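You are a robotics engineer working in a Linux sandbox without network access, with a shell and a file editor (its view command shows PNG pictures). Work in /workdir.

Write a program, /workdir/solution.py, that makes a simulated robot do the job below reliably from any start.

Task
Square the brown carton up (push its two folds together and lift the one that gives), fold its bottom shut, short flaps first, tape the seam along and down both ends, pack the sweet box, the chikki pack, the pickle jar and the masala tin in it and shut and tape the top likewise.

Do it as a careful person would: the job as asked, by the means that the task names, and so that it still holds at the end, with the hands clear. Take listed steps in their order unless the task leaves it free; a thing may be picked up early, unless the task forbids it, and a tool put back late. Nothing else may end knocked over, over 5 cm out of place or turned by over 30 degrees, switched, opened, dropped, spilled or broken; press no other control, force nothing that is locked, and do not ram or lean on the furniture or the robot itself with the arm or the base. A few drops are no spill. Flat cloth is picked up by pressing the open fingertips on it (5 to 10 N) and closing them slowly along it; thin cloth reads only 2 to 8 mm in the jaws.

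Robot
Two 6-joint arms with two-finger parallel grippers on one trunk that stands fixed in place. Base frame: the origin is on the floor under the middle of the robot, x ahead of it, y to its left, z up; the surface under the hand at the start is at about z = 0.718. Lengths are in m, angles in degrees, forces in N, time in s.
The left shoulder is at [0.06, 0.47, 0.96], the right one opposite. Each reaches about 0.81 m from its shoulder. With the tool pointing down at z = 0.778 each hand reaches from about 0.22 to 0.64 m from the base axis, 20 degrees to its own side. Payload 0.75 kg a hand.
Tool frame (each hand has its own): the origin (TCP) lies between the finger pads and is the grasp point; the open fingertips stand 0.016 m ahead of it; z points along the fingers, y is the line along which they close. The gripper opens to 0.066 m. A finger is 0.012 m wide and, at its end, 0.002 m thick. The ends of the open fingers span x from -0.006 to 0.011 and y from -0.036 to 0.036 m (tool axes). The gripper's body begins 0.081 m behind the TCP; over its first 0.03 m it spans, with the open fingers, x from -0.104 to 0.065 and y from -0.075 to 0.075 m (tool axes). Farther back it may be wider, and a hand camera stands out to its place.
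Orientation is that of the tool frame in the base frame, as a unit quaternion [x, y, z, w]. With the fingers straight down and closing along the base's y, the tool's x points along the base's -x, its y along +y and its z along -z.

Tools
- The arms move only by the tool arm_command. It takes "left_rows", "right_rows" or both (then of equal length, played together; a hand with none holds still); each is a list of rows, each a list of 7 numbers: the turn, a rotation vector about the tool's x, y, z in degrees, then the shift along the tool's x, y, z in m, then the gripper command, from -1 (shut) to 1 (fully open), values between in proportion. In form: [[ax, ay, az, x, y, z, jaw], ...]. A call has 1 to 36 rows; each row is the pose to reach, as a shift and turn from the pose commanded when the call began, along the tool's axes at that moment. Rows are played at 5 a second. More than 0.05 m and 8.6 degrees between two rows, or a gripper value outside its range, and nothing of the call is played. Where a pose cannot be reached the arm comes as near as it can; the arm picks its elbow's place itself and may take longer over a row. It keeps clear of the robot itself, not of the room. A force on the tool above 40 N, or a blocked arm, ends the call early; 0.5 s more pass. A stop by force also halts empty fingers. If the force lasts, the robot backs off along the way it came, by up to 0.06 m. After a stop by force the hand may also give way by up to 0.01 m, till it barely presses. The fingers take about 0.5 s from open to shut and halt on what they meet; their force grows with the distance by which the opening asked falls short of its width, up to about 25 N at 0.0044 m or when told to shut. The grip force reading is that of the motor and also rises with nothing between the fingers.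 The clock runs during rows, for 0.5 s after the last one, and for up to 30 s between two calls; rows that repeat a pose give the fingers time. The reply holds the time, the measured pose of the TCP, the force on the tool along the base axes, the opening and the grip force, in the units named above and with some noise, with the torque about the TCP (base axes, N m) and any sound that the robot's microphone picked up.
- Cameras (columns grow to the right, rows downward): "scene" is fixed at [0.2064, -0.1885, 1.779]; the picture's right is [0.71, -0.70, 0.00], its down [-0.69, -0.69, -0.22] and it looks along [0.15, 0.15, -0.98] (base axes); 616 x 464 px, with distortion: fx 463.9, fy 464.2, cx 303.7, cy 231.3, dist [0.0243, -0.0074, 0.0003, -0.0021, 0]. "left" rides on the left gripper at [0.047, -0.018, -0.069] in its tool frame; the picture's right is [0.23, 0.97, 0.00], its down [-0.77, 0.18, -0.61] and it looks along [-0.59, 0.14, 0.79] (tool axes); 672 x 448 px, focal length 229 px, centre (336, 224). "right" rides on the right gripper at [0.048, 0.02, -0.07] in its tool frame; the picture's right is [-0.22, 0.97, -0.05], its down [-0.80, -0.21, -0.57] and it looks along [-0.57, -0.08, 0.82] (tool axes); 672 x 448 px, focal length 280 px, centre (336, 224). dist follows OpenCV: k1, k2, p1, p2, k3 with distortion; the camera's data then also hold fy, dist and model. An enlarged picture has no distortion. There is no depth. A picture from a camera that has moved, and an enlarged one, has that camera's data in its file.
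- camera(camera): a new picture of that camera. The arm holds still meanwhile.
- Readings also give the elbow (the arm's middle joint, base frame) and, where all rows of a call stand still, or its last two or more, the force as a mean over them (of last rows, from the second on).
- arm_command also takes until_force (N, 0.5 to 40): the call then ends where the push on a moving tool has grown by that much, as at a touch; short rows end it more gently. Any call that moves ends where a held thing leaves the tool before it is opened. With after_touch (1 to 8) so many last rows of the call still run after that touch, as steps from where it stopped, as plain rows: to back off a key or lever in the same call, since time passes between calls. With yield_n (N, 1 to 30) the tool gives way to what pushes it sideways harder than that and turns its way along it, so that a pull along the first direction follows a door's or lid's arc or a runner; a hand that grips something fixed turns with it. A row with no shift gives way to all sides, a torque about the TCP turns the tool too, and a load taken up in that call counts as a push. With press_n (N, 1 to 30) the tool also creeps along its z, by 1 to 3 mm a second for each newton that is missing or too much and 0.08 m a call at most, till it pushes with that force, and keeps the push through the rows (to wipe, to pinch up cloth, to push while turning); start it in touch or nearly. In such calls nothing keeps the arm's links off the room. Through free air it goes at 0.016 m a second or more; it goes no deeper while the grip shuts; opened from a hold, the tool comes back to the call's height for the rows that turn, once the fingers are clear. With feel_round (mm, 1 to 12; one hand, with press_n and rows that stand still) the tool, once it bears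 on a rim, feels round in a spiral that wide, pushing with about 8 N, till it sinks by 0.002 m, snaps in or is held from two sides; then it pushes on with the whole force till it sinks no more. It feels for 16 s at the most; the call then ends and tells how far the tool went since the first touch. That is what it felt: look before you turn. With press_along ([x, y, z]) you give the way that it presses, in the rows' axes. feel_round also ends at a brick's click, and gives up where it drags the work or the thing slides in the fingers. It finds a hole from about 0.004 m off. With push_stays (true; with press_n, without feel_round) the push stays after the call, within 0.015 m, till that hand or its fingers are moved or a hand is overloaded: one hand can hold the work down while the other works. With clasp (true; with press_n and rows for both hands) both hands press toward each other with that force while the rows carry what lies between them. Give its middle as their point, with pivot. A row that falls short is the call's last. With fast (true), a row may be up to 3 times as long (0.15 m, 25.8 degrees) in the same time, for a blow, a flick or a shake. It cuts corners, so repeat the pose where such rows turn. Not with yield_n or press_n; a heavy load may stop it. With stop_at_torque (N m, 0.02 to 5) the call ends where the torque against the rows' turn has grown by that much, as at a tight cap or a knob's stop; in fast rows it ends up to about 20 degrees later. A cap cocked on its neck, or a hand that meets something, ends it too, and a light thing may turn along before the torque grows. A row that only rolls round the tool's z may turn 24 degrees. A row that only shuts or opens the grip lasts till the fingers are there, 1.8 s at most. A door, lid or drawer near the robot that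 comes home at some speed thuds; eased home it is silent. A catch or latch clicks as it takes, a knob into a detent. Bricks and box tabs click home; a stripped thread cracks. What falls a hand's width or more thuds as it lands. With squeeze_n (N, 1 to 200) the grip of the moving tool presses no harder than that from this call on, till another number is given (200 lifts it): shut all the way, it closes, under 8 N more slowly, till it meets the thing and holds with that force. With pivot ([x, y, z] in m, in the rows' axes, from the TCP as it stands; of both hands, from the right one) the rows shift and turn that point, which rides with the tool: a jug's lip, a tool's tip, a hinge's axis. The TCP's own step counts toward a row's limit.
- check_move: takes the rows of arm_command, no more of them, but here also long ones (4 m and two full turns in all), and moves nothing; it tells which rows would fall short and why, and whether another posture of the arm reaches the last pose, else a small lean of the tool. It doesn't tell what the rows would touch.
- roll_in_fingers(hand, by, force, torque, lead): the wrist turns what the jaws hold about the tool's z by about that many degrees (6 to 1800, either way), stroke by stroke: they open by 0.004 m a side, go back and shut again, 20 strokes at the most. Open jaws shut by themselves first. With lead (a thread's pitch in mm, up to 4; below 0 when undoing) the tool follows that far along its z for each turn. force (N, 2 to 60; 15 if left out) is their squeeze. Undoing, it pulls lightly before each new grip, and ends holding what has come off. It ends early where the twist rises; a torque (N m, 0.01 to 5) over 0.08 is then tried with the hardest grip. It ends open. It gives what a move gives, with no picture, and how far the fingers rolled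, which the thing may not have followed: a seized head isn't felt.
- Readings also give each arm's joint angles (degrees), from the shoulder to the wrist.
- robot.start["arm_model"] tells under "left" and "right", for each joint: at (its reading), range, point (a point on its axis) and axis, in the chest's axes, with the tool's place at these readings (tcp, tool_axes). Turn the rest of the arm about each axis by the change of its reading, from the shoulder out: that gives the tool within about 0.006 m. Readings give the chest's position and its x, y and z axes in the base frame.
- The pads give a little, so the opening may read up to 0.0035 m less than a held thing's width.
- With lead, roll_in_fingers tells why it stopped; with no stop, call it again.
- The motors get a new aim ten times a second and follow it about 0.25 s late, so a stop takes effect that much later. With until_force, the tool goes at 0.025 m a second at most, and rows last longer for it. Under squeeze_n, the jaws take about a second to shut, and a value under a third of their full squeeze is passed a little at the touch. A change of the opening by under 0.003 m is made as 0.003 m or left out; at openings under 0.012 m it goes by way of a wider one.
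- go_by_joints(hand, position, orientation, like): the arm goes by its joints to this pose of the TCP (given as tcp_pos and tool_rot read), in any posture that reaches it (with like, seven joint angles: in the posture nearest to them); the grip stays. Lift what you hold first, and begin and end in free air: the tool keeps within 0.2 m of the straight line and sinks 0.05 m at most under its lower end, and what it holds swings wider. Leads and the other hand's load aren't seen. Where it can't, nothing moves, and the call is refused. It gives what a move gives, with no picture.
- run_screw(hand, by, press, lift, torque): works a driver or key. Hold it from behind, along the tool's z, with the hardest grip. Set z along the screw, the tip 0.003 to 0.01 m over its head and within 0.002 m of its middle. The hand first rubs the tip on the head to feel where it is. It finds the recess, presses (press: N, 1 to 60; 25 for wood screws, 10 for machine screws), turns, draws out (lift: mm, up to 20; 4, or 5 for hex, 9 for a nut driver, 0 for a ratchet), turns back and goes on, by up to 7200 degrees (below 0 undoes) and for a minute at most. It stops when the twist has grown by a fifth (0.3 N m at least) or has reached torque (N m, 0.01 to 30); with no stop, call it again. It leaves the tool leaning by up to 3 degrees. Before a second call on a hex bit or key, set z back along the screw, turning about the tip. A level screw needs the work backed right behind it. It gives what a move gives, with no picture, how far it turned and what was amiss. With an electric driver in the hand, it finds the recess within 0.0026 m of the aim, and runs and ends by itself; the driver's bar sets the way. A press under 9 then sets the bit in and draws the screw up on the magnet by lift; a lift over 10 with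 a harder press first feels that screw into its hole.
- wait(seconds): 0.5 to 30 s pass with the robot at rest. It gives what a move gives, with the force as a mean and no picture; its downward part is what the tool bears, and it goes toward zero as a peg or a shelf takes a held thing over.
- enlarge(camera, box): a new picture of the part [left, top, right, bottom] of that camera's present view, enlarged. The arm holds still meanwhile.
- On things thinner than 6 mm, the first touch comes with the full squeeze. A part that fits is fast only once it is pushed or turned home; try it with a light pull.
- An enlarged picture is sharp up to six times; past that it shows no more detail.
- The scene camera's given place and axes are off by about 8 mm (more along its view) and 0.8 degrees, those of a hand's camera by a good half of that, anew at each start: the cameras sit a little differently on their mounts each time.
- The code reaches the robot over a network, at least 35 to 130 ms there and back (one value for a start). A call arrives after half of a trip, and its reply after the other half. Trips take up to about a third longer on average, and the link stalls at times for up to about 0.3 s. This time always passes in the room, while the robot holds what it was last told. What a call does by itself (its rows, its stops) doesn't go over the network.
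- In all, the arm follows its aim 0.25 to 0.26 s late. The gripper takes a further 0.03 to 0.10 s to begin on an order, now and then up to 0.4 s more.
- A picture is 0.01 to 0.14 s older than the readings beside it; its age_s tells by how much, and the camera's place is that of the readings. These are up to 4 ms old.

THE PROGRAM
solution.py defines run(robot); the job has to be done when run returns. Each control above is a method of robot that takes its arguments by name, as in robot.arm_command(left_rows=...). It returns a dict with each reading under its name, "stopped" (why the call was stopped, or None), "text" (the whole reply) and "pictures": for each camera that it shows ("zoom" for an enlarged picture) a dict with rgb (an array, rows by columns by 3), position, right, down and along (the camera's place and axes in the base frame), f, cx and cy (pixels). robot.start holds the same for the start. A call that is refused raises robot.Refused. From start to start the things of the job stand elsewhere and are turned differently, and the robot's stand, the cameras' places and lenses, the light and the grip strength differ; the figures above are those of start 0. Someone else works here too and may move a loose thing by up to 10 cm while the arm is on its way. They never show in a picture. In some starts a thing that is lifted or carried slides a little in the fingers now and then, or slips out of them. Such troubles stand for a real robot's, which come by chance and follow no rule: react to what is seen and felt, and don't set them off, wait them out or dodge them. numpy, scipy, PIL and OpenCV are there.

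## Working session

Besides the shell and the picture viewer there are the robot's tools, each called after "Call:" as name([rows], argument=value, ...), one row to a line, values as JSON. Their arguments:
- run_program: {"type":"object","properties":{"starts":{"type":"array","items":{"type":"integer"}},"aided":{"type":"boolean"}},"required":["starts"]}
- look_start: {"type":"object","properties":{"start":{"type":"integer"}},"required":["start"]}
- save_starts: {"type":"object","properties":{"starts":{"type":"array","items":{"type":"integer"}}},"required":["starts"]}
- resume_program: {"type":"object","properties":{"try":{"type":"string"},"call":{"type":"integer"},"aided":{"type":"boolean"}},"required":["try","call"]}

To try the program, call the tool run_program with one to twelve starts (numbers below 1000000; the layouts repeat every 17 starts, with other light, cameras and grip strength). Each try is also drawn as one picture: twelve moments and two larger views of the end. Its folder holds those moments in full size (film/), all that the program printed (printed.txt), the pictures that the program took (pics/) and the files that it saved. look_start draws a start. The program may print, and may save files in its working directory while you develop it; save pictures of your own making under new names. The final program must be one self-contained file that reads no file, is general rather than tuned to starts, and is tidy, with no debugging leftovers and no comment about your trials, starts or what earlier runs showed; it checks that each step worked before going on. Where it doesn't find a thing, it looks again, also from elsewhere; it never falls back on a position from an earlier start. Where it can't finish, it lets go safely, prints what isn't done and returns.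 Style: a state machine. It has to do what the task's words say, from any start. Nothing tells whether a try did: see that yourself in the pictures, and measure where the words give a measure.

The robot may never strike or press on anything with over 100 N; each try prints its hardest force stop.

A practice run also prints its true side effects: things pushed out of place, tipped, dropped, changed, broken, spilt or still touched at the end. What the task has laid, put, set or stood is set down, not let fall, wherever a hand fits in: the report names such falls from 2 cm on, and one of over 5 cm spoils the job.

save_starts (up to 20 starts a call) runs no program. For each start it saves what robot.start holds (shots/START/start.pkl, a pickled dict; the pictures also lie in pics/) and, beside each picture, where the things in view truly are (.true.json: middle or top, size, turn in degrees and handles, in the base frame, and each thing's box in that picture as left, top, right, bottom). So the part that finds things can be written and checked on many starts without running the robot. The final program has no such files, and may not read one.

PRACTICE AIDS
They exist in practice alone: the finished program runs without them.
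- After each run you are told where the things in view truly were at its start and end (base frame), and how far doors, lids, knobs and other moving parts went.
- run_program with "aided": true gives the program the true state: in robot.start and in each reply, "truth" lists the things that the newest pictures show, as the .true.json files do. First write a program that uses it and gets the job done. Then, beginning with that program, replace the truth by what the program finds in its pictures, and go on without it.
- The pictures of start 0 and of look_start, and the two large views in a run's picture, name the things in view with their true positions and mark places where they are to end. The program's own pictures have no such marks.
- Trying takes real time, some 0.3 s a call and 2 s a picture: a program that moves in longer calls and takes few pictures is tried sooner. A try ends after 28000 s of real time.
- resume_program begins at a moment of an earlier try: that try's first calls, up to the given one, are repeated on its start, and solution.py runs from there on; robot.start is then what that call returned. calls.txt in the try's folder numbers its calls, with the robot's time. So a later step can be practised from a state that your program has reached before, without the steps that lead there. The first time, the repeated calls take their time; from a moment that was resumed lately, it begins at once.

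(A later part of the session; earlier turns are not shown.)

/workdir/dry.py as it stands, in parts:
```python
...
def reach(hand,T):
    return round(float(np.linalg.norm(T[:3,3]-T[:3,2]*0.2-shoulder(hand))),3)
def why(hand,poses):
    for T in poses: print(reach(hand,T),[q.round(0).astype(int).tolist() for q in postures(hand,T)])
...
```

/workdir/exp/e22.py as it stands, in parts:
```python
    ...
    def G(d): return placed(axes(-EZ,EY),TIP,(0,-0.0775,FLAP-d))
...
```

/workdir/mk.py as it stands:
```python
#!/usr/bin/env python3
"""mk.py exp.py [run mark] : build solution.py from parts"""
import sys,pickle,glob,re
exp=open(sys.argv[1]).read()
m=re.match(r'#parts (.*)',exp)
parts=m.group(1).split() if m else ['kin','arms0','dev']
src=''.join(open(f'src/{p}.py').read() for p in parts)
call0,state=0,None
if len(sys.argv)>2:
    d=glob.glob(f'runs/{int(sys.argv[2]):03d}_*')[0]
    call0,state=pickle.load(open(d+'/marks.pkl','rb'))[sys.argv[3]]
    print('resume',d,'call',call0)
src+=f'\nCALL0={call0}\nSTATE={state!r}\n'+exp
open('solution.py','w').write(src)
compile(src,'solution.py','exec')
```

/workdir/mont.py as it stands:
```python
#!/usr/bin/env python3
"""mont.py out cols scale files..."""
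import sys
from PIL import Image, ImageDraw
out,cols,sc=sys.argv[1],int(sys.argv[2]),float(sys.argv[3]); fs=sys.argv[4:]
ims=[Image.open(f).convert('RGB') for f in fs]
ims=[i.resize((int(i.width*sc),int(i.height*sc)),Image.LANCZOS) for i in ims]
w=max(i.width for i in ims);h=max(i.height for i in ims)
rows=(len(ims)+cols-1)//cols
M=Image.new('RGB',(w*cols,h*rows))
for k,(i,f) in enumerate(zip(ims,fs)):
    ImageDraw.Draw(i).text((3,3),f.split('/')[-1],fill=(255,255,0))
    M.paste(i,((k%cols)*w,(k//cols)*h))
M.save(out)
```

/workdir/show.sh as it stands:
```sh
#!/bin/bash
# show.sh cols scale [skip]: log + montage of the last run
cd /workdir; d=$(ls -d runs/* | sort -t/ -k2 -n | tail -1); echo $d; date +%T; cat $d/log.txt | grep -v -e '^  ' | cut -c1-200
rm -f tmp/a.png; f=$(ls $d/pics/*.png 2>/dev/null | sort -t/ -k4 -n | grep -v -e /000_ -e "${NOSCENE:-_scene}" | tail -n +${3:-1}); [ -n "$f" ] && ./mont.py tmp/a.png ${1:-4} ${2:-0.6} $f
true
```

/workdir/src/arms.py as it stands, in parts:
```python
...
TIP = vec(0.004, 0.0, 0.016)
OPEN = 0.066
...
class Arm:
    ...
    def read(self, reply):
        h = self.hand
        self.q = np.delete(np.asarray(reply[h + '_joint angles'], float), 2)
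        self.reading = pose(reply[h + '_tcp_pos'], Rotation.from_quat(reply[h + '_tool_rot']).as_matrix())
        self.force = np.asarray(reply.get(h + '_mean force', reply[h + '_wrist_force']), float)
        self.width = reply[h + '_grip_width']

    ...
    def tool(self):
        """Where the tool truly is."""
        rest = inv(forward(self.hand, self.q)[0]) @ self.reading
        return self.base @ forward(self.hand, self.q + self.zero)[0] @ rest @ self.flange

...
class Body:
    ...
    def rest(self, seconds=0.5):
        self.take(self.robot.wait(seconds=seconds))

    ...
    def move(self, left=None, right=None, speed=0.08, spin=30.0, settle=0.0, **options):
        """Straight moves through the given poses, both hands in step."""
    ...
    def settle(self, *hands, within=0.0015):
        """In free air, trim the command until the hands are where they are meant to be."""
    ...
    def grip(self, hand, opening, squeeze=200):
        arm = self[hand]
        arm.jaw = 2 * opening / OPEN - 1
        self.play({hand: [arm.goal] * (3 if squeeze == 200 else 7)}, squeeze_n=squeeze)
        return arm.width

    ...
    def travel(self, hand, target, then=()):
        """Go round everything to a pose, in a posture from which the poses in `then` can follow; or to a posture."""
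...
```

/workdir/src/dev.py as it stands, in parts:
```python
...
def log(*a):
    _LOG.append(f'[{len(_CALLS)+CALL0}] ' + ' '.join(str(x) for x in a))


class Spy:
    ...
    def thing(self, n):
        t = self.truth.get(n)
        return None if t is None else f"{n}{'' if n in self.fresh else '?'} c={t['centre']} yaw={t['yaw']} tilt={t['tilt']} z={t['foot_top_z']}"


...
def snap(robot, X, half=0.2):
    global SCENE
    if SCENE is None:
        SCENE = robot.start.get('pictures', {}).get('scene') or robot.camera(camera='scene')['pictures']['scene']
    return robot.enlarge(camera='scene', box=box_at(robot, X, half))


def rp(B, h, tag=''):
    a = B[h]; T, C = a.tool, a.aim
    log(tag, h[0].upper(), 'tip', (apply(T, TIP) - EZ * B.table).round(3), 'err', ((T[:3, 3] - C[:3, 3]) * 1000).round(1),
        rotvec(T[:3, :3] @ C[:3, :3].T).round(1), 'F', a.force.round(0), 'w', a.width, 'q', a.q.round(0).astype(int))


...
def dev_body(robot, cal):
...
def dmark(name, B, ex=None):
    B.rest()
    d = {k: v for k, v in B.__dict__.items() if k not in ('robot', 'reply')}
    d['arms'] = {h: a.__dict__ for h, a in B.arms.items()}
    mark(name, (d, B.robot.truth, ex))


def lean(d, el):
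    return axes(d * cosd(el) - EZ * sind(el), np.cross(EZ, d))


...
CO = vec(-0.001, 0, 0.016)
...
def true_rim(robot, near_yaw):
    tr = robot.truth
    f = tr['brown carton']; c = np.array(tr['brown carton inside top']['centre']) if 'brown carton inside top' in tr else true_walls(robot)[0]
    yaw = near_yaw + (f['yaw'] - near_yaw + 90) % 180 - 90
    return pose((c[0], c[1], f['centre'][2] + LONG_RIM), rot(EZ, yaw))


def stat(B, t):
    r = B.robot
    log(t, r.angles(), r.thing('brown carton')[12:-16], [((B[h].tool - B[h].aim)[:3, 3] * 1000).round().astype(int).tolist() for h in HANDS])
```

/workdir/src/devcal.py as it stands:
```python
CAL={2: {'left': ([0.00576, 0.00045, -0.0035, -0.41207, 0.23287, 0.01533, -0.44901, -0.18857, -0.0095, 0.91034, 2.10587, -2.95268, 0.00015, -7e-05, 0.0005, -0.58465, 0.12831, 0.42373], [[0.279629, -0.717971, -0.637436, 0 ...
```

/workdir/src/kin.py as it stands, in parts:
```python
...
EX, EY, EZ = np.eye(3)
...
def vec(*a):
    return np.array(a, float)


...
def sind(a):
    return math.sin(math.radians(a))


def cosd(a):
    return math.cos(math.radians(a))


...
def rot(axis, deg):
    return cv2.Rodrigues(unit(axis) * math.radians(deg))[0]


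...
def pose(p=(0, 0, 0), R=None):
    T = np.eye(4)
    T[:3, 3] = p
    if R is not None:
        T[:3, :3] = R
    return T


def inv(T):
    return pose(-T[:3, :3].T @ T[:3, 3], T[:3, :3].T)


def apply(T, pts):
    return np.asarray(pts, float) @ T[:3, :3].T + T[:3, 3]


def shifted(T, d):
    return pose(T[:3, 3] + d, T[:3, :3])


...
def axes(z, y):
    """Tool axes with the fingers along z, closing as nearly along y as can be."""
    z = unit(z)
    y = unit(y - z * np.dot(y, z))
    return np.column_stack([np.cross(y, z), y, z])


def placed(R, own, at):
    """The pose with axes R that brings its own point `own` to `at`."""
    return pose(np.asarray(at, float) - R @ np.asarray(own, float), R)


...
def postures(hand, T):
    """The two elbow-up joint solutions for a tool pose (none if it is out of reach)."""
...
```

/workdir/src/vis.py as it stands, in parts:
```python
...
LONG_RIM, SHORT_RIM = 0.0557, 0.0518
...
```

```bash
cd /workdir
cat > exp/e23.py <<'E'
#parts kin vis arms dev devcal
ROLLER=vec(0.1055,-0.061,0.029)
def work(at,head,pitch):
    t=rot(EZ,head)@EX; l=np.cross(EZ,t)
    R=rot(l,-pitch)@np.column_stack([-(EZ+t)/2**.5,(EZ-t)/2**.5,l])
    return placed(R,ROLLER,at)
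def main(robot):
    cal=CAL[2]; B,ex=dev_body(robot,cal); zt=B.table
    K=true_rim(robot,-15); B.things['carton']=(K@pose((0,0,-LONG_RIM-0.012)),vec(0.115,0.08,0.12))
    g=robot.truth['red tape gun']; R=rot(EZ,g['yaw']); G=pose(vec(*g['centre'][:2],zt)-R@vec(-0.0365,-0.0087,0),R)
    H=placed(lean(EX,50),(0.004,0,0.006),(-0.069,-0.024,0.018)); T=G@H
    W=work(vec(0.5,-0.2,zt+0.2),164,20)@H
    snap(robot,apply(G,(-0.03,0,0.03)),0.15)
    way=[shifted(T,EZ*0.07-R@EX*0.005),shifted(T,-R@EX*0.005),T,shifted(T,EZ*0.04),shifted(T,EZ*0.22),W]
    B.grip('right',OPEN); B.travel('right',way[0],way[1:]); B.settle('right'); log(robot.thing('red tape gun'))
    robot.camera(camera='right')
    box=B.things.pop('red tape gun')
    B.move(right=way[1:3],speed=0.05); B.grip('right',0); rp(B,'right'); log(robot.thing('red tape gun'))
    B['right'].weight=(3.0,apply(inv(H),(-0.01,-0.01,0.029)))
    B.move(right=way[3],speed=0.03); B.move(right=way[4]); rp(B,'right'); log(robot.thing('red tape gun'))
    B.move(right=W); rp(B,'right'); log(robot.thing('red tape gun'),apply(B['right'].tool@inv(H),(-0.0365,-0.0087,0.029)))
    B.travel('left',placed(axes(vec(0.3,-1,-0.5),-EX),TIP,(0.42,0.0,1.03))); robot.camera(camera='left')
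    log(robot.truth['red tape gun'])
    dmark('gun',B,(K,H,G))
E
./mk.py exp/e23.py 39 long && python3 dry.py
```

```text
resume runs/039_start2 call 174
  tight right slack 2 elbow 133 platform 0.124 after [175] red tape gun? c=[0.501, -0.437, 0.
  tight right slack 2 elbow 133 platform 0.128 after [175] red tape gun? c=[0.501, -0.437, 0.
  tight right slack 3 elbow 134 platform 0.13 after [176] red tape gun? c=[0.501, -0.437, 0.
dry ok
```

Call:
resume_program(try="039_start2", call=174, aided=true)

```text
start 2: the program ran to its end; ended at 349 s after 14 calls; force stops 0; side effects: tape gun is still touched; picture: runs/040_start2/film.png
truly, at the start (base frame, m): brown carton middle [0.467, -0.07, 0.713], turned -84.0 degrees; sweet box middle [0.398, 0.142, 0.728], turned 170.0 degrees; brown carton inside top [0.418, -0.075, 0.79], turned -84.0 degrees; chikki pack middle [0.403, 0.253, 0.725], turned 167.0 degrees; pickle jar middle [0.271, 0.347, 0.74], turned 69.0 degrees; masala tin middle [0.287, 0.13, 0.734], turned -77.0 degrees; brown carton front bottom flap middle [0.374, -0.079, 0.713], turned to 0.0 degrees (shut 90.0, open 0.0); brown carton left bottom flap middle [0.374, -0.044, 0.719], turned to 0.0 degrees (shut 90.0, open 0.0); brown carton back bottom flap middle [0.388, -0.229, 0.722], turned to 0.0 degrees (shut 90.0, open 0.0); brown carton left wall middle [0.464, -0.035, 0.719], turned to 2.0 degrees (shut 90.0, open 0.0); brown carton back wall middle [0.482, -0.22, 0.722], turned to 178.0 degrees (shut 90.0, open 0.0); brown carton left top flap middle [0.553, -0.027, 0.719], turned to 0.0 degrees (shut 90.0, open 0.0); brown carton front top flap middle [0.561, -0.061, 0.713], turned to 0.0 degrees (shut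 90.0, open 0.0); brown carton back top flap middle [0.575, -0.21, 0.722], turned to 0.0 degrees (shut 90.0, open 0.0); red tape gun middle [0.501, -0.437, 0.74], turned 9.0 degrees
truly, at the end (base frame, m): brown carton middle [0.398, -0.091, 0.843], turned -16.0 degrees; sweet box middle [0.442, 0.485, 0.728], turned 90.0 degrees; brown carton inside top [0.419, -0.017, 0.892], turned -16.0 degrees; chikki pack middle [0.55, 0.484, 0.725], turned 90.0 degrees; pickle jar middle [0.271, 0.347, 0.74], turned 69.0 degrees; masala tin middle [0.317, 0.482, 0.734], turned -47.0 degrees; red tape gun middle [0.491, -0.196, 1.056], turned -19.0 degrees; brown carton back bottom flap middle [0.438, 0.028, 0.923], turned to 48.1 degrees (shut 90.0, open 0.0); brown carton front bottom flap middle [0.406, -0.063, 0.923], turned to 49.4 degrees (shut 90.0, open 0.0); brown carton left bottom flap middle [0.35, 0.0, 0.889], turned to 97.9 degrees (shut 90.0, open 0.0); brown carton right bottom flap middle [0.494, -0.036, 0.889], turned to 97.8 degrees (shut 90.0, open 0.0); brown carton back wall middle [0.446, 0.055, 0.842], turned to 92.6 degrees (shut 90.0, open 0.0); brown carton left wall middle [0.314, 0.012, 0.842], turned to 87.4 degrees (shut 90.0, open 0.0); brown carton left top flap middle [0.314, 0.012, 0.753], turned to 0.0 degrees (shut 90.0, open 0.0); brown carton front top flap middle [0.398, -0.092, 0.749], turned to -0.1 degrees (shut 90.0, open 0.0)
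truly, parts that move: brown carton front bottom flap turns from 90 (shut) to 0 (open) degrees: 0 at the start, -1.4 to 90.5 on the way, 49.4 at the end; brown carton left bottom flap turns from 90 (shut) to 0 (open) degrees: 0 at the start, 0 to 172 on the way, 97.9 at the end; brown carton back bottom flap turns from 90 (shut) to 0 (open) degrees: 0 at the start, -1.5 to 88.5 on the way, 48.1 at the end; brown carton left wall turns from 90 (shut) to 0 (open) degrees: 2 at the start, 2 to 90.6 on the way, 87.4 at the end; brown carton back wall turns from 90 (shut) to 0 (open) degrees: 178 at the start, 89.4 to 178 on the way, 92.6 at the end; brown carton left top flap turns from 90 (shut) to 0 (open) degrees: 0 at the start, 0 to 0 on the way, 0 at the end; brown carton front top flap turns from 90 (shut) to 0 (open) degrees: 0 at the start, -2.3 to 7.4 on the way, -0.1 at the end; brown carton back top flap turns from 90 (shut) to 0 (open) degrees: 0 at the start, -5.1 to 18.7 on the way, 7.6 at the end
```

```bash
cd /workdir && ./show.sh 3 0.9
```

```text
runs/040_start2
10:44:26
[179] red tape gun c=[0.501, -0.437, 0.74] yaw=9.0 tilt=0 z=[0.711, 0.769]
[182]  R tip [ 0.476 -0.457  0.011] err [-1.5 -1.2  0.5] [-0.3  0.5 -0.2] F [-6. -1. 10.] w 0.0219 q [  -2   32  133  166   26 -173]
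[182] red tape gun c=[0.505, -0.435, 0.74] yaw=9.0 tilt=0 z=[0.711, 0.77]
[184]  R tip [ 0.476 -0.456  0.226] err [-1.3  0.1 -4.5] [-0.4  0.5  0.2] F [  1.  -0. -14.] w 0.0219 q [ -2  -6 127  23  21 -28]
[184] red tape gun c=[0.504, -0.433, 0.955] yaw=9.0 tilt=0 z=[0.926, 0.985]
[185]  R tip [ 0.469 -0.174  0.366] err [-0.2 -2.1 -1.9] [-0.3  0.3  0.1] F [-12.  -7.  -7.] w 0.0219 q [ 26  -2 103  44  36  96]
[185] red tape gun c=[0.491, -0.196, 1.056] yaw=-19.0 tilt=89 z=[0.89, 1.222] [ 0.4875 -0.1987  1.0597]
[187] {'name': 'red tape gun', 'centre': [0.491, -0.196, 1.056], 'size': [0.307, 0.125, 0.058], 'yaw': -18.0, 'tilt': 89, 'foot_top_z': [0.89, 1.222], 'handles': [[0.438, -0.179, 1.134]]}
[188] MARK gun
```

View /workdir/tmp/a.png

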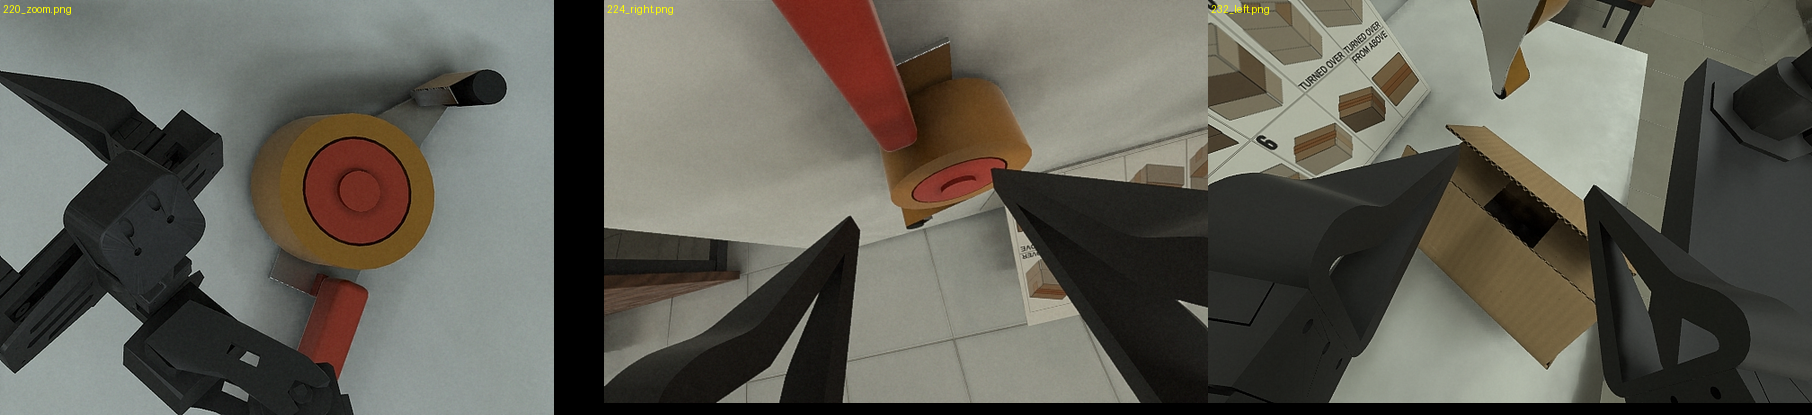

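```bash
cd /workdir
cat >> src/dev.py <<'E'


ROLLER=vec(0.1055,-0.061,0.029)
def work(at,head,pitch):
    t=rot(EZ,head)@EX; l=np.cross(EZ,t)
    R=rot(l,-pitch)@np.column_stack([-(EZ+t)/2**.5,(EZ-t)/2**.5,l])
    return placed(R,ROLLER,at)
E
cat > exp/e24.py <<'E'
#parts kin vis arms dev devcal
def main(robot):
    cal=CAL[2]; B,(K,H,G)=dev_body(robot,cal); zt=B.table
    def L(y,z,el,*_): return K@placed(lean(-EY,el)@rot(EZ,180),CO,(-0.03,y/1000,z/1000))
    steps=[(-32,75,17,0),(-32,52,17,2),(-28,35,17,5),(-18,18,19,7),(-10,2,23,10)]
    B.travel('left',L(*steps[0]),[L(*a) for a in steps]); B.settle('left'); robot.camera(camera='left')
    for a in steps[1:]:
        B['left'].push=(-EZ*a[3],TIP); B.move(left=L(*a),speed=0.03); stat(B,a)
    robot.camera(camera='left')
    K=true_rim(robot,-15); log(K[:3,3])
    def W(x,z,pitch,*_): return K@work(vec(x/1000,0,z/1000),180,pitch)@H
    way=[(150,60,35,0,0),(145,-45,38,0,0),(126,-45,38,-4,0),(126,-25,38,-4,0),(126,0,35,-4,0),(122,10,30,-3,-3),(112,14,22,0,-5),(70,14,10,0,-5),(30,14,0,0,-5)]
    for a in way:
        B['right'].push=(K[:3,:3]@vec(a[3],0,a[4]),apply(inv(H),ROLLER))
        B.move(right=W(*a),speed=0.04,spin=20); stat(B,a); log(robot.thing('red tape gun')[13:-16],apply(B['right'].tool@inv(H),(-0.0365,-0.0087,0.029)),B['right'].width)
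        if a is way[1]: dmark('ready',B,(K,H,G))
    robot.camera(camera='left'); snap(robot,K[:3,3]); log(sorted(n for n in robot.truth if 'brown' not in n))
    dmark('half',B,(K,H,G))
E
./mk.py exp/e24.py 40 gun && python3 dry.py
```

```text
resume runs/040_start2 call 188
Traceback (most recent call last):
  File "/workdir/dry.py", line 32, in <module>
    try: main(spy); print('dry ok')
         ~~~~^^^^^
  File "<string>", line 865, in main
  File "<string>", line 522, in move
Trouble: the right hand cannot reach along its path

['[189] (-10, 2, 23, 10) BBF=48? BTF=8? FBF=49? LBF=98? LW=87? RBF=98? ? c=[0.398, -0.091, 0.843] yaw=-16.0 tilt=90  [[0, 0, 0], [0, -2, -2]]', '[190] [ 0.4218 -0.018   0.8987]']
```

Call:
resume_program(try="040_start2", call=188, aided=true)

```text
start 2: the program ran to its end; ended at 357 s after 7 calls; force stops 0; side effects: carton front bottom is still touched; tape gun is still touched; carton back bottom is still touched; picture: runs/041_start2/film.png
truly, at the start (base frame, m): brown carton middle [0.467, -0.07, 0.713], turned -84.0 degrees; sweet box middle [0.398, 0.142, 0.728], turned 170.0 degrees; brown carton inside top [0.418, -0.075, 0.79], turned -84.0 degrees; chikki pack middle [0.403, 0.253, 0.725], turned 167.0 degrees; pickle jar middle [0.271, 0.347, 0.74], turned 69.0 degrees; masala tin middle [0.287, 0.13, 0.734], turned -77.0 degrees; brown carton front bottom flap middle [0.374, -0.079, 0.713], turned to 0.0 degrees (shut 90.0, open 0.0); brown carton left bottom flap middle [0.374, -0.044, 0.719], turned to 0.0 degrees (shut 90.0, open 0.0); brown carton back bottom flap middle [0.388, -0.229, 0.722], turned to 0.0 degrees (shut 90.0, open 0.0); brown carton left wall middle [0.464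, -0.035, 0.719], turned to 2.0 degrees (shut 90.0, open 0.0); brown carton back wall middle [0.482, -0.22, 0.722], turned to 178.0 degrees (shut 90.0, open 0.0); brown carton left top flap middle [0.553, -0.027, 0.719], turned to 0.0 degrees (shut 90.0, open 0.0); brown carton front top flap middle [0.561, -0.061, 0.713], turned to 0.0 degrees (shut 90.0, open 0.0); brown carton back top flap middle [0.575, -0.21, 0.722], turned to 0.0 degrees (shut 90.0, open 0.0); red tape gun middle [0.501, -0.437, 0.74], turned 9.0 degrees
truly, at the end (base frame, m): brown carton middle [0.399, -0.088, 0.843], turned -16.0 degrees; sweet box middle [0.442, 0.485, 0.728], turned 90.0 degrees; brown carton inside top [0.419, -0.014, 0.892], turned -16.0 degrees; chikki pack middle [0.55, 0.484, 0.725], turned 90.0 degrees; pickle jar middle [0.271, 0.347, 0.74], turned 69.0 degrees; masala tin middle [0.317, 0.482, 0.734], turned -47.0 degrees; brown carton left bottom flap middle [0.351, 0.003, 0.889], turned to 97.9 degrees (shut 90.0, open 0.0); brown carton front bottom flap middle [0.409, -0.051, 0.898], turned to 90.5 degrees (shut 90.0, open 0.0); brown carton back bottom flap middle [0.436, 0.021, 0.898], turned to 89.3 degrees (shut 90.0, open 0.0); red tape gun middle [0.491, -0.196, 1.056], turned -19.0 degrees; brown carton left wall middle [0.314, 0.015, 0.842], turned to 87.4 degrees (shut 90.0, open 0.0); brown carton right bottom flap middle [0.494, -0.033, 0.889], turned to 97.8 degrees (shut 90.0, open 0.0); brown carton back wall middle [0.446, 0.058, 0.842], turned to 92.6 degrees (shut 90.0, open 0.0); brown carton right wall middle [0.53, -0.045, 0.842], turned to 87.4 degrees (shut 90.0, open 0.0); brown carton left top flap middle [0.314, 0.014, 0.752],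 turned to 0.0 degrees (shut 90.0, open 0.0); leaflet middle [0.827, -0.089, 0.844], turned -88.0 degrees
truly, parts that move: brown carton front bottom flap turns from 90 (shut) to 0 (open) degrees: 0 at the start, 0 to 90.5 on the way, 90.5 at the end; brown carton left bottom flap turns from 90 (shut) to 0 (open) degrees: 0 at the start, 0 to 97.9 on the way, 97.9 at the end; brown carton back bottom flap turns from 90 (shut) to 0 (open) degrees: 0 at the start, 0 to 89.3 on the way, 89.3 at the end; brown carton left wall turns from 90 (shut) to 0 (open) degrees: 2 at the start, 2 to 87.4 on the way, 87.4 at the end; brown carton back wall turns from 90 (shut) to 0 (open) degrees: 178 at the start, 92.6 to 178 on the way, 92.6 at the end; brown carton left top flap turns from 90 (shut) to 0 (open) degrees: 0 at the start, 0 to 0 on the way, 0 at the end; brown carton front top flap turns from 90 (shut) to 0 (open) degrees: 0 at the start, -0.3 to 3.8 on the way, -0.3 at the end; brown carton back top flap turns from 90 (shut) to 0 (open) degrees: 0 at the start, 0 to 0 on the way, 0 at the end
.py", line 522, in move
    raise Trouble(f'the {h} hand cannot reach along its path')
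<run_path>.Trouble: the right hand cannot reach along its path
```

```bash
cd /workdir && ./show.sh 2 0.9
```

```text
runs/041_start2
10:45:54
[191] (-32, 52, 17, 2) BBF=51 BTF=8? FBF=49 LBF=98 LW=87 RBF=98  c=[0.398, -0.09, 0.843] yaw=-16.0 tilt=90  [[0, 0, -2], [0, -2, -2]]
[192] (-28, 35, 17, 5) BBF=67 BTF=8? FBF=66 FTF=4 LBF=98 LW=87 RBF=98  c=[0.397, -0.095, 0.843] yaw=-16.0 tilt=90  [[0, 1, -4], [0, -2, -2]]
[193] (-18, 18, 19, 7) BBF=82 BTF=8? FBF=83 LBF=98 LW=87 RBF=98  c=[0.398, -0.09, 0.843] yaw=-16.0 tilt=90  [[0, 0, -8], [0, -2, -2]]
[194] (-10, 2, 23, 10) BBF=89 BTF=8? FBF=90 LBF=98 LW=87 RBF=98  c=[0.399, -0.088, 0.843] yaw=-16.0 tilt=90  [[-1, -2, -2], [0, -2, -2]]
[195] [ 0.4223 -0.015   0.8987]
[195] Traceback (most recent call last):
<run_path>.Trouble: the right hand cannot reach along its path
```

View /workdir/tmp/a.png

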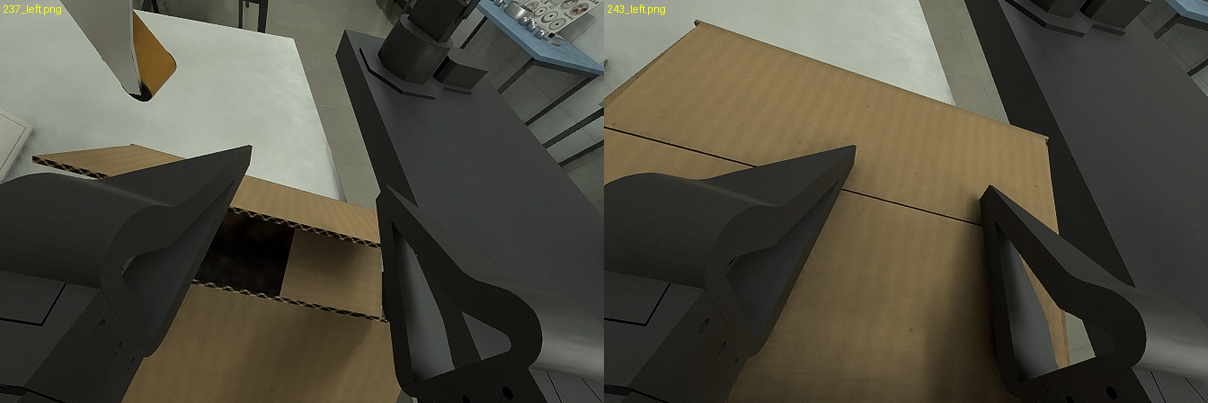

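```bash
cd /workdir && cat > tmp/t.py <<'E'
exec(open('/workdir/dry.py').read())
H=placed(lean(EX,50),(0.004,0,0.006),(-0.069,-0.024,0.018))
for c,yaw in (((0.422,-0.015,0.8987),-16),((0.40,-0.07,0.905),-5),((0.40,-0.07,0.83),-5),((0.40,-0.07,0.83),-15)):
    K=pose(c,rot(EZ,yaw)); print(c,yaw)
    def W(x,z,pitch,*_): return K@work(vec(x/1000,0,z/1000),180,pitch)@H
    way=[(150,60,35),(145,-45,38),(122,10,30),(30,14,0),(-110,14,-20),(-126,-10,-45),(-126,-50,-45),(-126,-50,10)]
    why('right',[W(*a) for a in way])
E
python3 tmp/t.py
```

```text
(0.422, -0.015, 0.8987) -16
0.608 []
0.57 [[31, 39, 51, 36, 53, 121], [31, 39, 51, -144, -53, -59]]
0.552 [[36, 27, 60, 27, 47, 125], [36, 27, 60, -153, -47, -55]]
0.438 [[65, 9, 99, -61, 22, -163], [65, 9, 99, 119, -22, 17]]
0.43 [[95, 19, 101, -91, 55, -135], [95, 19, 101, 89, -55, 45]]
0.441 [[102, 40, 98, -107, 76, -130], [102, 40, 98, 73, -76, 50]]
0.446 [[102, 46, 97, -108, 77, -125], [102, 46, 97, 72, -77, 55]]
0.422 [[81, 11, 103, -68, 30, -139], [81, 11, 103, 112, -30, 41]]
(0.4, -0.07, 0.905) -5
0.605 [[28, 44, 19, 36, 81, 124], [28, 44, 19, -144, -81, -56]]
0.567 [[27, 37, 53, 44, 62, 107], [27, 37, 53, -136, -62, -73]]
0.539 [[31, 23, 66, 39, 55, 107], [31, 23, 66, -141, -55, -73]]
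0.373 [[57, -5, 115, -23, 7, 151], [57, -5, 115, 157, -7, -29]]
0.311 [[98, -2, 130, -102, 49, -125], [98, -2, 130, 78, -49, 55]]
0.307 [[109, 25, 130, -114, 80, -112], [109, 25, 130, 66, -80, 68]]
0.313 [[109, 33, 129, -115, 82, -106], [109, 33, 129, 65, -82, 74]]
0.326 [[78, -8, 126, -72, 17, -141], [78, -8, 126, 108, -17, 39]]
(0.4, -0.07, 0.83) -5
0.57 [[28, 35, 51, 41, 63, 109], [28, 35, 51, -139, -63, -71]]
0.544 [[27, 39, 64, 49, 53, 96], [27, 39, 64, -131, -53, -84]]
0.508 [[31, 25, 77, 47, 45, 94], [31, 25, 77, -133, -45, -86]]
0.338 [[57, 2, 123, -161, 9, -70], [57, 2, 123, 19, -9, 110]]
0.29 [[98, 9, 134, -114, 54, -105], [98, 9, 134, 66, -54, 75]]
0.323 [[109, 40, 127, -115, 85, -101], [109, 40, 127, 65, -85, 79]]
0.338 [[109, 48, 124, -115, 87, -97], [109, 48, 124, 65, -87, 83]]
0.295 [[78, 1, 133, -124, 19, -87], [78, 1, 133, 56, -19, 93]]
(0.4, -0.07, 0.83) -15
0.538 [[27, 26, 66, 39, 52, 113], [27, 26, 66, -141, -52, -67]]
0.509 [[26, 31, 77, 51, 43, 98], [26, 31, 77, -129, -43, -82]]
0.481 [[32, 19, 86, 44, 35, 102], [32, 19, 86, -136, -35, -78]]
0.354 [[63, 5, 120, -109, 18, -114], [63, 5, 120, 71, -18, 66]]
0.359 [[99, 18, 119, -100, 59, -114], [99, 18, 119, 80, -59, 66]]
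0.398 [[107, 45, 109, -106, 82, -114], [107, 45, 109, 74, -82, 66]]
0.41 [[107, 52, 106, -107, 84, -111], [107, 52, 106, 73, -84, 69]]
0.34 [[83, 8, 123, -99, 28, -103], [83, 8, 123, 81, -28, 77]]
```

```bash
cd /workdir && sed -i 's/way=\[(150,60,35,0,0),/way=[(150,10,25,0,0),/; s/^    for a in way:/    B.move(right=shifted(W(*way[0]),-0.1*K[:3,1]))\n    for a in way:/' exp/e24.py && ./mk.py exp/e24.py 40 gun && python3 dry.py
```

```text
resume runs/040_start2 call 188
Traceback (most recent call last):
  File "/workdir/dry.py", line 32, in <module>
    try: main(spy); print('dry ok')
         ~~~~^^^^^
  File "<string>", line 866, in main
  File "<string>", line 522, in move
Trouble: the right hand cannot reach along its path

['[190] (70, 14, 10, 0, -5) BBF=48? BTF=8? FBF=49? LBF=98? LW=87? RBF=98? ? c=[0.398, -0.091, 0.843] yaw=-16.0 tilt=90  [[0, 0, 0], [0, 0, 0]]', '[190]  c=[0.491, -0.196, 1.056] yaw=-19.0 tilt=89 [ 0.4519 -0.0267  1.059 ] 0.0']
```

```bash
cd /workdir
cat > tmp/t.py <<'E'
exec(open('/workdir/dry.py').read())
H=placed(lean(EX,50),(0.004,0,0.006),(-0.069,-0.024,0.018))
for z in (0.905,0.83):
  for c,yaw in (((0.422,-0.015),-16),((0.40,-0.07),10),((0.40,-0.07),-5),((0.40,-0.07),-15),((0.40,-0.12),-5),((0.40,-0.12),-15),((0.40,-0.02),-5),((0.40,-0.02),-15),((0.40,-0.12),-30)):
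    K=pose((*c,z),rot(EZ,yaw))
    def W(x,z,pitch,*_): return K@work(vec(x/1000,0,z/1000),180,pitch)@H
    def f(p):
        T=W(p[0],14,p[1]); q=postures('right',T)[0]; return q[4]*vec(cosd(q[3]),sind(q[3]))
    print(z,c,yaw,optimize.least_squares(f,(1,1)).x.round(),reach('right',W(126,-45,38)),reach('right',W(126,0,35)))
E
python3 tmp/t.py
```

```text
0.905 (0.422, -0.015) -16 [307. -16.] 0.56 0.569
0.905 (0.4, -0.07) 10 [-71.  -6.] 0.598 0.601
0.905 (0.4, -0.07) -5 [91. -6.] 0.552 0.558
0.905 (0.4, -0.07) -15 [217.  -9.] 0.521 0.53
0.905 (0.4, -0.12) -5 [49. -5.] 0.532 0.538
0.905 (0.4, -0.12) -15 [155.  -6.] 0.501 0.51
0.905 (0.4, -0.02) -5 [147.  -9.] 0.575 0.582
0.905 (0.4, -0.02) -15 [295. -14.] 0.544 0.553
0.905 (0.4, -0.12) -30 [321.  -8.] 0.455 0.469
0.83 (0.422, -0.015) -16 [222.  -3.] 0.537 0.54
0.83 (0.4, -0.07) 10 [-156.    8.] 0.577 0.574
0.83 (0.4, -0.07) -5 [-7.  8.] 0.529 0.529
0.83 (0.4, -0.07) -15 [121.   5.] 0.496 0.498
0.83 (0.4, -0.12) -5 [-44.   9.] 0.508 0.508
0.83 (0.4, -0.12) -15 [58.  8.] 0.475 0.478
0.83 (0.4, -0.02) -5 [51.  4.] 0.553 0.553
0.83 (0.4, -0.02) -15 [206.  -1.] 0.52 0.523
0.83 (0.4, -0.12) -30 [225.   5.] 0.427 0.434
```

```bash
cd /workdir && cat >> src/dev.py <<'E'


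def gun_in_hand(B,H):
    g=B.robot.truth['red tape gun']; T=inv(B['right'].tool@inv(H))
    log('gun', 'red tape gun' in B.robot.fresh, ((apply(T,g['centre'])-(-0.0365,-0.0087,0.029))*1000).round(),(apply(T,g['handles'][0])*1000).round(),g['yaw'],g['tilt'],B['right'].width)
E
cat > exp/e23.py <<'E'
#parts kin vis arms dev devcal
def main(robot):
    cal=CAL[2]; B,ex=dev_body(robot,cal); zt=B.table
    K=true_rim(robot,-15); B.things['carton']=(K@pose((0,0,-LONG_RIM-0.012)),vec(0.115,0.08,0.12))
    g=robot.truth['red tape gun']; R=rot(EZ,g['yaw']); G=pose(vec(*g['centre'][:2],zt)-R@vec(-0.0365,-0.0087,0),R)
    def hold(el): return placed(lean(EX,el)@rot(EZ,180),(0.004,0,0.006),(-0.069,-0.024,0.018))
    H=hold(46); T=G@H
    W=work(vec(0.5,-0.2,zt+0.2),164,20)@H
    way=[shifted(T,EZ*0.07-R@EX*0.005),shifted(T,-R@EX*0.005),T,shifted(T,EZ*0.04),shifted(T,EZ*0.1)]
    B.grip('right',OPEN); B.travel('right',way[0],way[1:]); B.settle('right'); log(robot.thing('red tape gun'))
    robot.camera(camera='right')
    box=B.things.pop('red tape gun')
    B.move(right=way[1:3],speed=0.05); rp(B,'right'); B.grip('right',0); rp(B,'right'); gun_in_hand(B,H)
    B['right'].weight=(3.0,apply(inv(H),(-0.01,-0.01,0.029)))
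    B.move(right=way[3],speed=0.03); gun_in_hand(B,H); B.move(right=way[4]); gun_in_hand(B,H); B.rest(3); rp(B,'right'); gun_in_hand(B,H)
    B['right'].held=np.c_[apply(inv(H),[(0,0,0.029),(0.09,-0.05,0.029)]),(0.06,0.04)]
    B.travel('right',W); rp(B,'right'); gun_in_hand(B,H); robot.camera(camera='right')
    dmark('gun',B,(K,H,G))
E
./mk.py exp/e23.py 39 long && python3 dry.py v | grep -e ' q ' -e tight -e dry -e Trou
```

```text
resume runs/039_start2 call 174
  tight right slack 6 elbow 136 platform 0.106 after [174] red tape gun? c=[0.501, -0.437, 0.
  tight right slack 6 elbow 136 platform 0.111 after [175]  R tip [ 0.478 -0.456  0.011] err 
  tight right slack 6 elbow 136 platform 0.112 after [175] gun False [-0. -0.  0.] [-130.  -2
dry ok
[175]  R tip [ 0.478 -0.456  0.011] err [0. 0. 0.] [-0.  0. -0.] F [11.  8. -2.] w 0.066 q [ -3  35 136 169  35   3]
[175]  R tip [ 0.478 -0.456  0.011] err [0. 0. 0.] [-0.  0. -0.] F [11.  8. -2.] w 0.0 q [ -3  35 136 169  35   3]
[175]  R tip [ 0.478 -0.456  0.111] err [0. 0. 0.] [-0.  0.  0.] F [11.  8. -2.] w 0.0 q [ -2  13 138 155  17  19]
[175]  R tip [ 0.469 -0.172  0.367] err [0. 0. 0.] [ 0. -0. -0.] F [11.  8. -2.] w 0.0 q [ 28  -1 100  33  38 -73]
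```

Call:
resume_program(try="039_start2", call=174, aided=true)

```text
start 2: the program ran to its end; ended at 355 s after 13 calls; force stops 0; side effects: tape gun is still touched; picture: runs/042_start2/film.png
truly, at the start (base frame, m): brown carton middle [0.467, -0.07, 0.713], turned -84.0 degrees; sweet box middle [0.398, 0.142, 0.728], turned 170.0 degrees; brown carton inside top [0.418, -0.075, 0.79], turned -84.0 degrees; chikki pack middle [0.403, 0.253, 0.725], turned 167.0 degrees; pickle jar middle [0.271, 0.347, 0.74], turned 69.0 degrees; masala tin middle [0.287, 0.13, 0.734], turned -77.0 degrees; brown carton front bottom flap middle [0.374, -0.079, 0.713], turned to 0.0 degrees (shut 90.0, open 0.0); brown carton left bottom flap middle [0.374, -0.044, 0.719], turned to 0.0 degrees (shut 90.0, open 0.0); brown carton back bottom flap middle [0.388, -0.229, 0.722], turned to 0.0 degrees (shut 90.0, open 0.0); brown carton left wall middle [0.464, -0.035, 0.719], turned to 2.0 degrees (shut 90.0, open 0.0); brown carton back wall middle [0.482, -0.22, 0.722], turned to 178.0 degrees (shut 90.0, open 0.0); brown carton left top flap middle [0.553, -0.027, 0.719], turned to 0.0 degrees (shut 90.0, open 0.0); brown carton front top flap middle [0.561, -0.061, 0.713], turned to 0.0 degrees (shut 90.0, open 0.0); brown carton back top flap middle [0.575, -0.21, 0.722], turned to 0.0 degrees (shut 90.0, open 0.0); red tape gun middle [0.501, -0.437, 0.74], turned 9.0 degrees
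truly, at the end (base frame, m): brown carton middle [0.398, -0.091, 0.843], turned -16.0 degrees; sweet box middle [0.442, 0.485, 0.728], turned 90.0 degrees; brown carton inside top [0.419, -0.017, 0.892], turned -16.0 degrees; chikki pack middle [0.55, 0.484, 0.725], turned 90.0 degrees; pickle jar middle [0.271, 0.347, 0.74], turned 69.0 degrees; masala tin middle [0.317, 0.482, 0.734], turned -47.0 degrees; red tape gun middle [0.492, -0.192, 1.059], turned -1.0 degrees; brown carton back bottom flap middle [0.438, 0.028, 0.923], turned to 48.1 degrees (shut 90.0, open 0.0); brown carton front bottom flap middle [0.406, -0.063, 0.923], turned to 49.4 degrees (shut 90.0, open 0.0); brown carton left bottom flap middle [0.35, 0.0, 0.889], turned to 97.9 degrees (shut 90.0, open 0.0); brown carton right bottom flap middle [0.494, -0.036, 0.889], turned to 97.8 degrees (shut 90.0, open 0.0); brown carton back wall middle [0.446, 0.055, 0.842], turned to 92.6 degrees (shut 90.0, open 0.0); brown carton left wall middle [0.314, 0.012, 0.842], turned to 87.4 degrees (shut 90.0, open 0.0); brown carton right wall middle [0.529, -0.048, 0.842], turned to 87.4 degrees (shut 90.0, open 0.0); brown carton left top flap middle [0.314, 0.012, 0.753], turned to 0.0 degrees (shut 90.0, open 0.0)
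truly, parts that move: brown carton front bottom flap turns from 90 (shut) to 0 (open) degrees: 0 at the start, 0 to 49.4 on the way, 49.4 at the end; brown carton left bottom flap turns from 90 (shut) to 0 (open) degrees: 0 at the start, 0 to 97.9 on the way, 97.9 at the end; brown carton back bottom flap turns from 90 (shut) to 0 (open) degrees: 0 at the start, 0 to 48.1 on the way, 48.1 at the end; brown carton left wall turns from 90 (shut) to 0 (open) degrees: 2 at the start, 2 to 87.4 on the way, 87.4 at the end; brown carton back wall turns from 90 (shut) to 0 (open) degrees: 178 at the start, 92.6 to 178 on the way, 92.6 at the end; brown carton left top flap turns from 90 (shut) to 0 (open) degrees: 0 at the start, 0 to 0 on the way, 0 at the end; brown carton front top flap turns from 90 (shut) to 0 (open) degrees: 0 at the start, -0.1 to 0 on the way, -0.1 at the end; brown carton back top flap turns from 90 (shut) to 0 (open) degrees: 0 at the start, 0 to 0 on the way, 0 at the end
```

```bash
cd /workdir && ./show.sh 2 0.9
```

```text
runs/042_start2
10:47:36
[177] red tape gun c=[0.501, -0.437, 0.74] yaw=9.0 tilt=0 z=[0.711, 0.769]
[179]  R tip [ 0.476 -0.458  0.011] err [-2.  -1.4  0.1] [ 0.3  0.2 -0.5] F [-9. -0.  6.] w 0.0659 q [ -3  35 136 169  35   4]
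[180]  R tip [ 0.476 -0.457  0.011] err [-2.  -0.6  0. ] [ 0.2  0.3 -0.3] F [-8. -0.  7.] w 0.0219 q [ -3  35 136 169  35   4]
[180] gun True [2. 2. 0.] [-128.  -22.   29.] 8.0 0 0.0219
[181] gun True [ 4.  3. -4.] [-126.  -23.   36.] 9.0 7 0.0219
[182] gun True [ 4.  3. -4.] [-126.  -23.   37.] 9.0 8 0.0219
[183]  R tip [ 0.475 -0.456  0.106] err [-3.3  0.1 -4.3] [-0.4  1.1  0.6] F [  2.  -1. -15.] w 0.0219 q [ -2  13 138 154  16  19]
[183] gun True [ 4.  3. -4.] [-126.  -23.   36.] 9.0 8 0.0219
[185]  R tip [ 0.469 -0.173  0.366] err [-0.3 -1.  -1.1] [-0.2  0.3 -0.1] F [-12.  -7. -10.] w 0.0219 q [ 28  -1 100  33  38 -73]
[185] gun True [ 3.  2. -7.] [-127.  -25.   33.] -1.0 96 0.0219
[187] MARK gun
```

View /workdir/tmp/a.png

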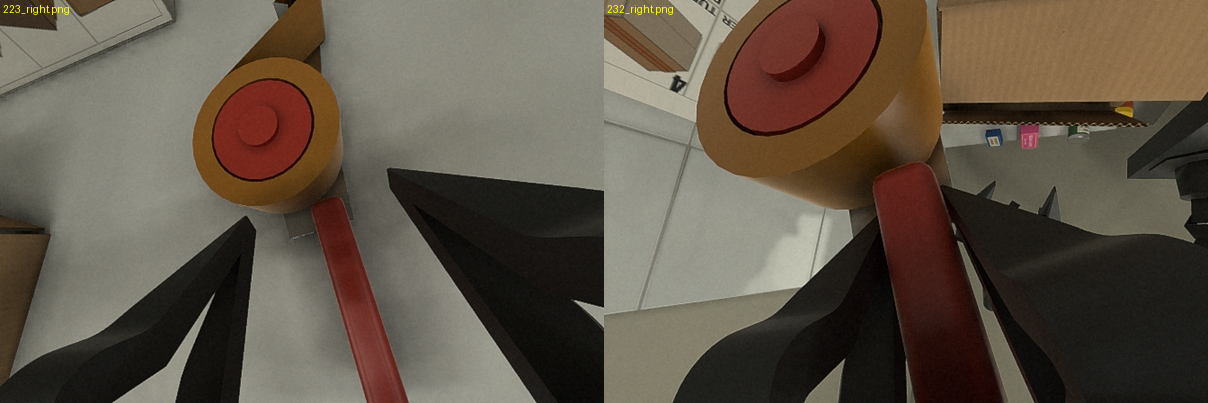

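```bash
cd /workdir
sed -i 's/^    def L(y,z/    H=placed(lean(EX,39)@rot(EZ,180),(0.004,0,0.006),(-0.0715,-0.026,0.018))\n    def L(y,z/; s/log(robot.thing(.red tape gun.).*/gun_in_hand(B,H)/' exp/e24.py && ./mk.py exp/e24.py 42 gun && python3 dry.py
```

```text
resume runs/042_start2 call 187
  tight right slack 22 elbow 26 platform 0.242 after [189] gun False [-11. -33. 148.] [-139. 
  tight right slack 24 elbow 30 platform 0.25 after [189] MARK ready
  tight right slack 26 elbow 30 platform 0.255 after [189] gun False [-63. -38. 148.] [-183. 
  tight right slack 26 elbow 29 platform 0.257 after [189] gun False [-43. -40. 148.] [-163. 
dry ok
```

Call:
resume_program(try="042_start2", call=187, aided=true)

```text
start 2: the program ran to its end; ended at 372 s after 10 calls; force stops 0; side effects: carton front bottom is still touched; tape gun is still touched; carton back bottom is still touched; picture: runs/043_start2/film.png
truly, at the start (base frame, m): brown carton middle [0.467, -0.07, 0.713], turned -84.0 degrees; sweet box middle [0.398, 0.142, 0.728], turned 170.0 degrees; brown carton inside top [0.418, -0.075, 0.79], turned -84.0 degrees; chikki pack middle [0.403, 0.253, 0.725], turned 167.0 degrees; pickle jar middle [0.271, 0.347, 0.74], turned 69.0 degrees; masala tin middle [0.287, 0.13, 0.734], turned -77.0 degrees; brown carton front bottom flap middle [0.374, -0.079, 0.713], turned to 0.0 degrees (shut 90.0, open 0.0); brown carton left bottom flap middle [0.374, -0.044, 0.719], turned to 0.0 degrees (shut 90.0, open 0.0); brown carton back bottom flap middle [0.388, -0.229, 0.722], turned to 0.0 degrees (shut 90.0, open 0.0); brown carton left wall middle [0.464, -0.035, 0.719], turned to 2.0 degrees (shut 90.0, open 0.0);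 brown carton back wall middle [0.482, -0.22, 0.722], turned to 178.0 degrees (shut 90.0, open 0.0); brown carton left top flap middle [0.553, -0.027, 0.719], turned to 0.0 degrees (shut 90.0, open 0.0); brown carton front top flap middle [0.561, -0.061, 0.713], turned to 0.0 degrees (shut 90.0, open 0.0); brown carton back top flap middle [0.575, -0.21, 0.722], turned to 0.0 degrees (shut 90.0, open 0.0); red tape gun middle [0.501, -0.437, 0.74], turned 9.0 degrees
truly, at the end (base frame, m): brown carton middle [0.399, -0.088, 0.843], turned -15.0 degrees; sweet box middle [0.442, 0.485, 0.728], turned 90.0 degrees; brown carton inside top [0.419, -0.014, 0.892], turned -15.0 degrees; chikki pack middle [0.55, 0.484, 0.725], turned 90.0 degrees; pickle jar middle [0.271, 0.347, 0.74], turned 69.0 degrees; masala tin middle [0.317, 0.482, 0.734], turned -47.0 degrees; brown carton left bottom flap middle [0.35, 0.003, 0.889], turned to 97.9 degrees (shut 90.0, open 0.0); brown carton front bottom flap middle [0.409, -0.051, 0.898], turned to 90.5 degrees (shut 90.0, open 0.0); brown carton back bottom flap middle [0.435, 0.022, 0.898], turned to 89.3 degrees (shut 90.0, open 0.0); red tape gun middle [0.564, -0.052, 1.059], turned -17.0 degrees; brown carton left wall middle [0.314, 0.014, 0.842], turned to 87.4 degrees (shut 90.0, open 0.0); brown carton back wall middle [0.444, 0.059, 0.842], turned to 92.6 degrees (shut 90.0, open 0.0); brown carton right bottom flap middle [0.494, -0.032, 0.889], turned to 97.8 degrees (shut 90.0, open 0.0); brown carton right wall middle [0.53, -0.043, 0.842], turned to 87.4 degrees (shut 90.0, open 0.0); brown carton left top flap middle [0.314, 0.013, 0.752], turned to 0.0 degrees (shut 90.0, open 0.0); leaflet middle [0.827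, -0.089, 0.844], turned -88.0 degrees
truly, parts that move: brown carton front bottom flap turns from 90 (shut) to 0 (open) degrees: 0 at the start, 0 to 90.5 on the way, 90.5 at the end; brown carton left bottom flap turns from 90 (shut) to 0 (open) degrees: 0 at the start, 0 to 97.9 on the way, 97.9 at the end; brown carton back bottom flap turns from 90 (shut) to 0 (open) degrees: 0 at the start, 0 to 89.3 on the way, 89.3 at the end; brown carton left wall turns from 90 (shut) to 0 (open) degrees: 2 at the start, 2 to 87.4 on the way, 87.4 at the end; brown carton back wall turns from 90 (shut) to 0 (open) degrees: 178 at the start, 92.6 to 178 on the way, 92.6 at the end; brown carton left top flap turns from 90 (shut) to 0 (open) degrees: 0 at the start, 0 to 0 on the way, 0 at the end; brown carton front top flap turns from 90 (shut) to 0 (open) degrees: 0 at the start, -0.5 to 3.3 on the way, -0.5 at the end; brown carton back top flap turns from 90 (shut) to 0 (open) degrees: 0 at the start, 0 to 0 on the way, 0 at the end
.py", line 522, in move
    raise Trouble(f'the {h} hand cannot reach along its path')
<run_path>.Trouble: the right hand cannot reach along its path
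```

```bash
cd /workdir && ./show.sh 2 0.9 2
```

```text
runs/043_start2
10:49:09
[191] (-32, 52, 17, 2) BBF=50 BTF=19? FBF=49 LBF=98 LW=87 RBF=98  c=[0.398, -0.091, 0.843] yaw=-16.0 tilt=90  [[-1, 0, -1], [0, -1, -1]]
[192] (-28, 35, 17, 5) BBF=66 BTF=19? FBF=65 FTF=3 LBF=98 LW=87 RBF=98  c=[0.397, -0.096, 0.843] yaw=-15.0 tilt=90  [[0, 0, -3], [0, -1, -1]]
[193] (-18, 18, 19, 7) BBF=81 BTF=19? FBF=81 LBF=98 LW=87 RBF=98  c=[0.398, -0.091, 0.843] yaw=-15.0 tilt=90  [[-2, 0, -7], [0, -1, -1]]
[194] (-10, 2, 23, 10) BBF=89 BTF=19? FBF=90 LBF=98 LW=87 RBF=98  c=[0.399, -0.088, 0.843] yaw=-15.0 tilt=90  [[-1, -1, -3], [0, -1, -1]]
[195] [ 0.4218 -0.0145  0.8987]
[197] (150, 10, 25, 0, 0) BBF=89 BTF=19? FBF=90 LBF=98 LW=87 RBF=98  c=[0.399, -0.088, 0.843] yaw=-15.0 tilt=90  [[-1, -1, -3], [-2, -2, -1]]
[197] gun True [-1. -2. -3.] [-131.  -27.   26.] -17.0 89 0.0219
[197] Traceback (most recent call last):
<run_path>.Trouble: the right hand cannot reach along its path
```

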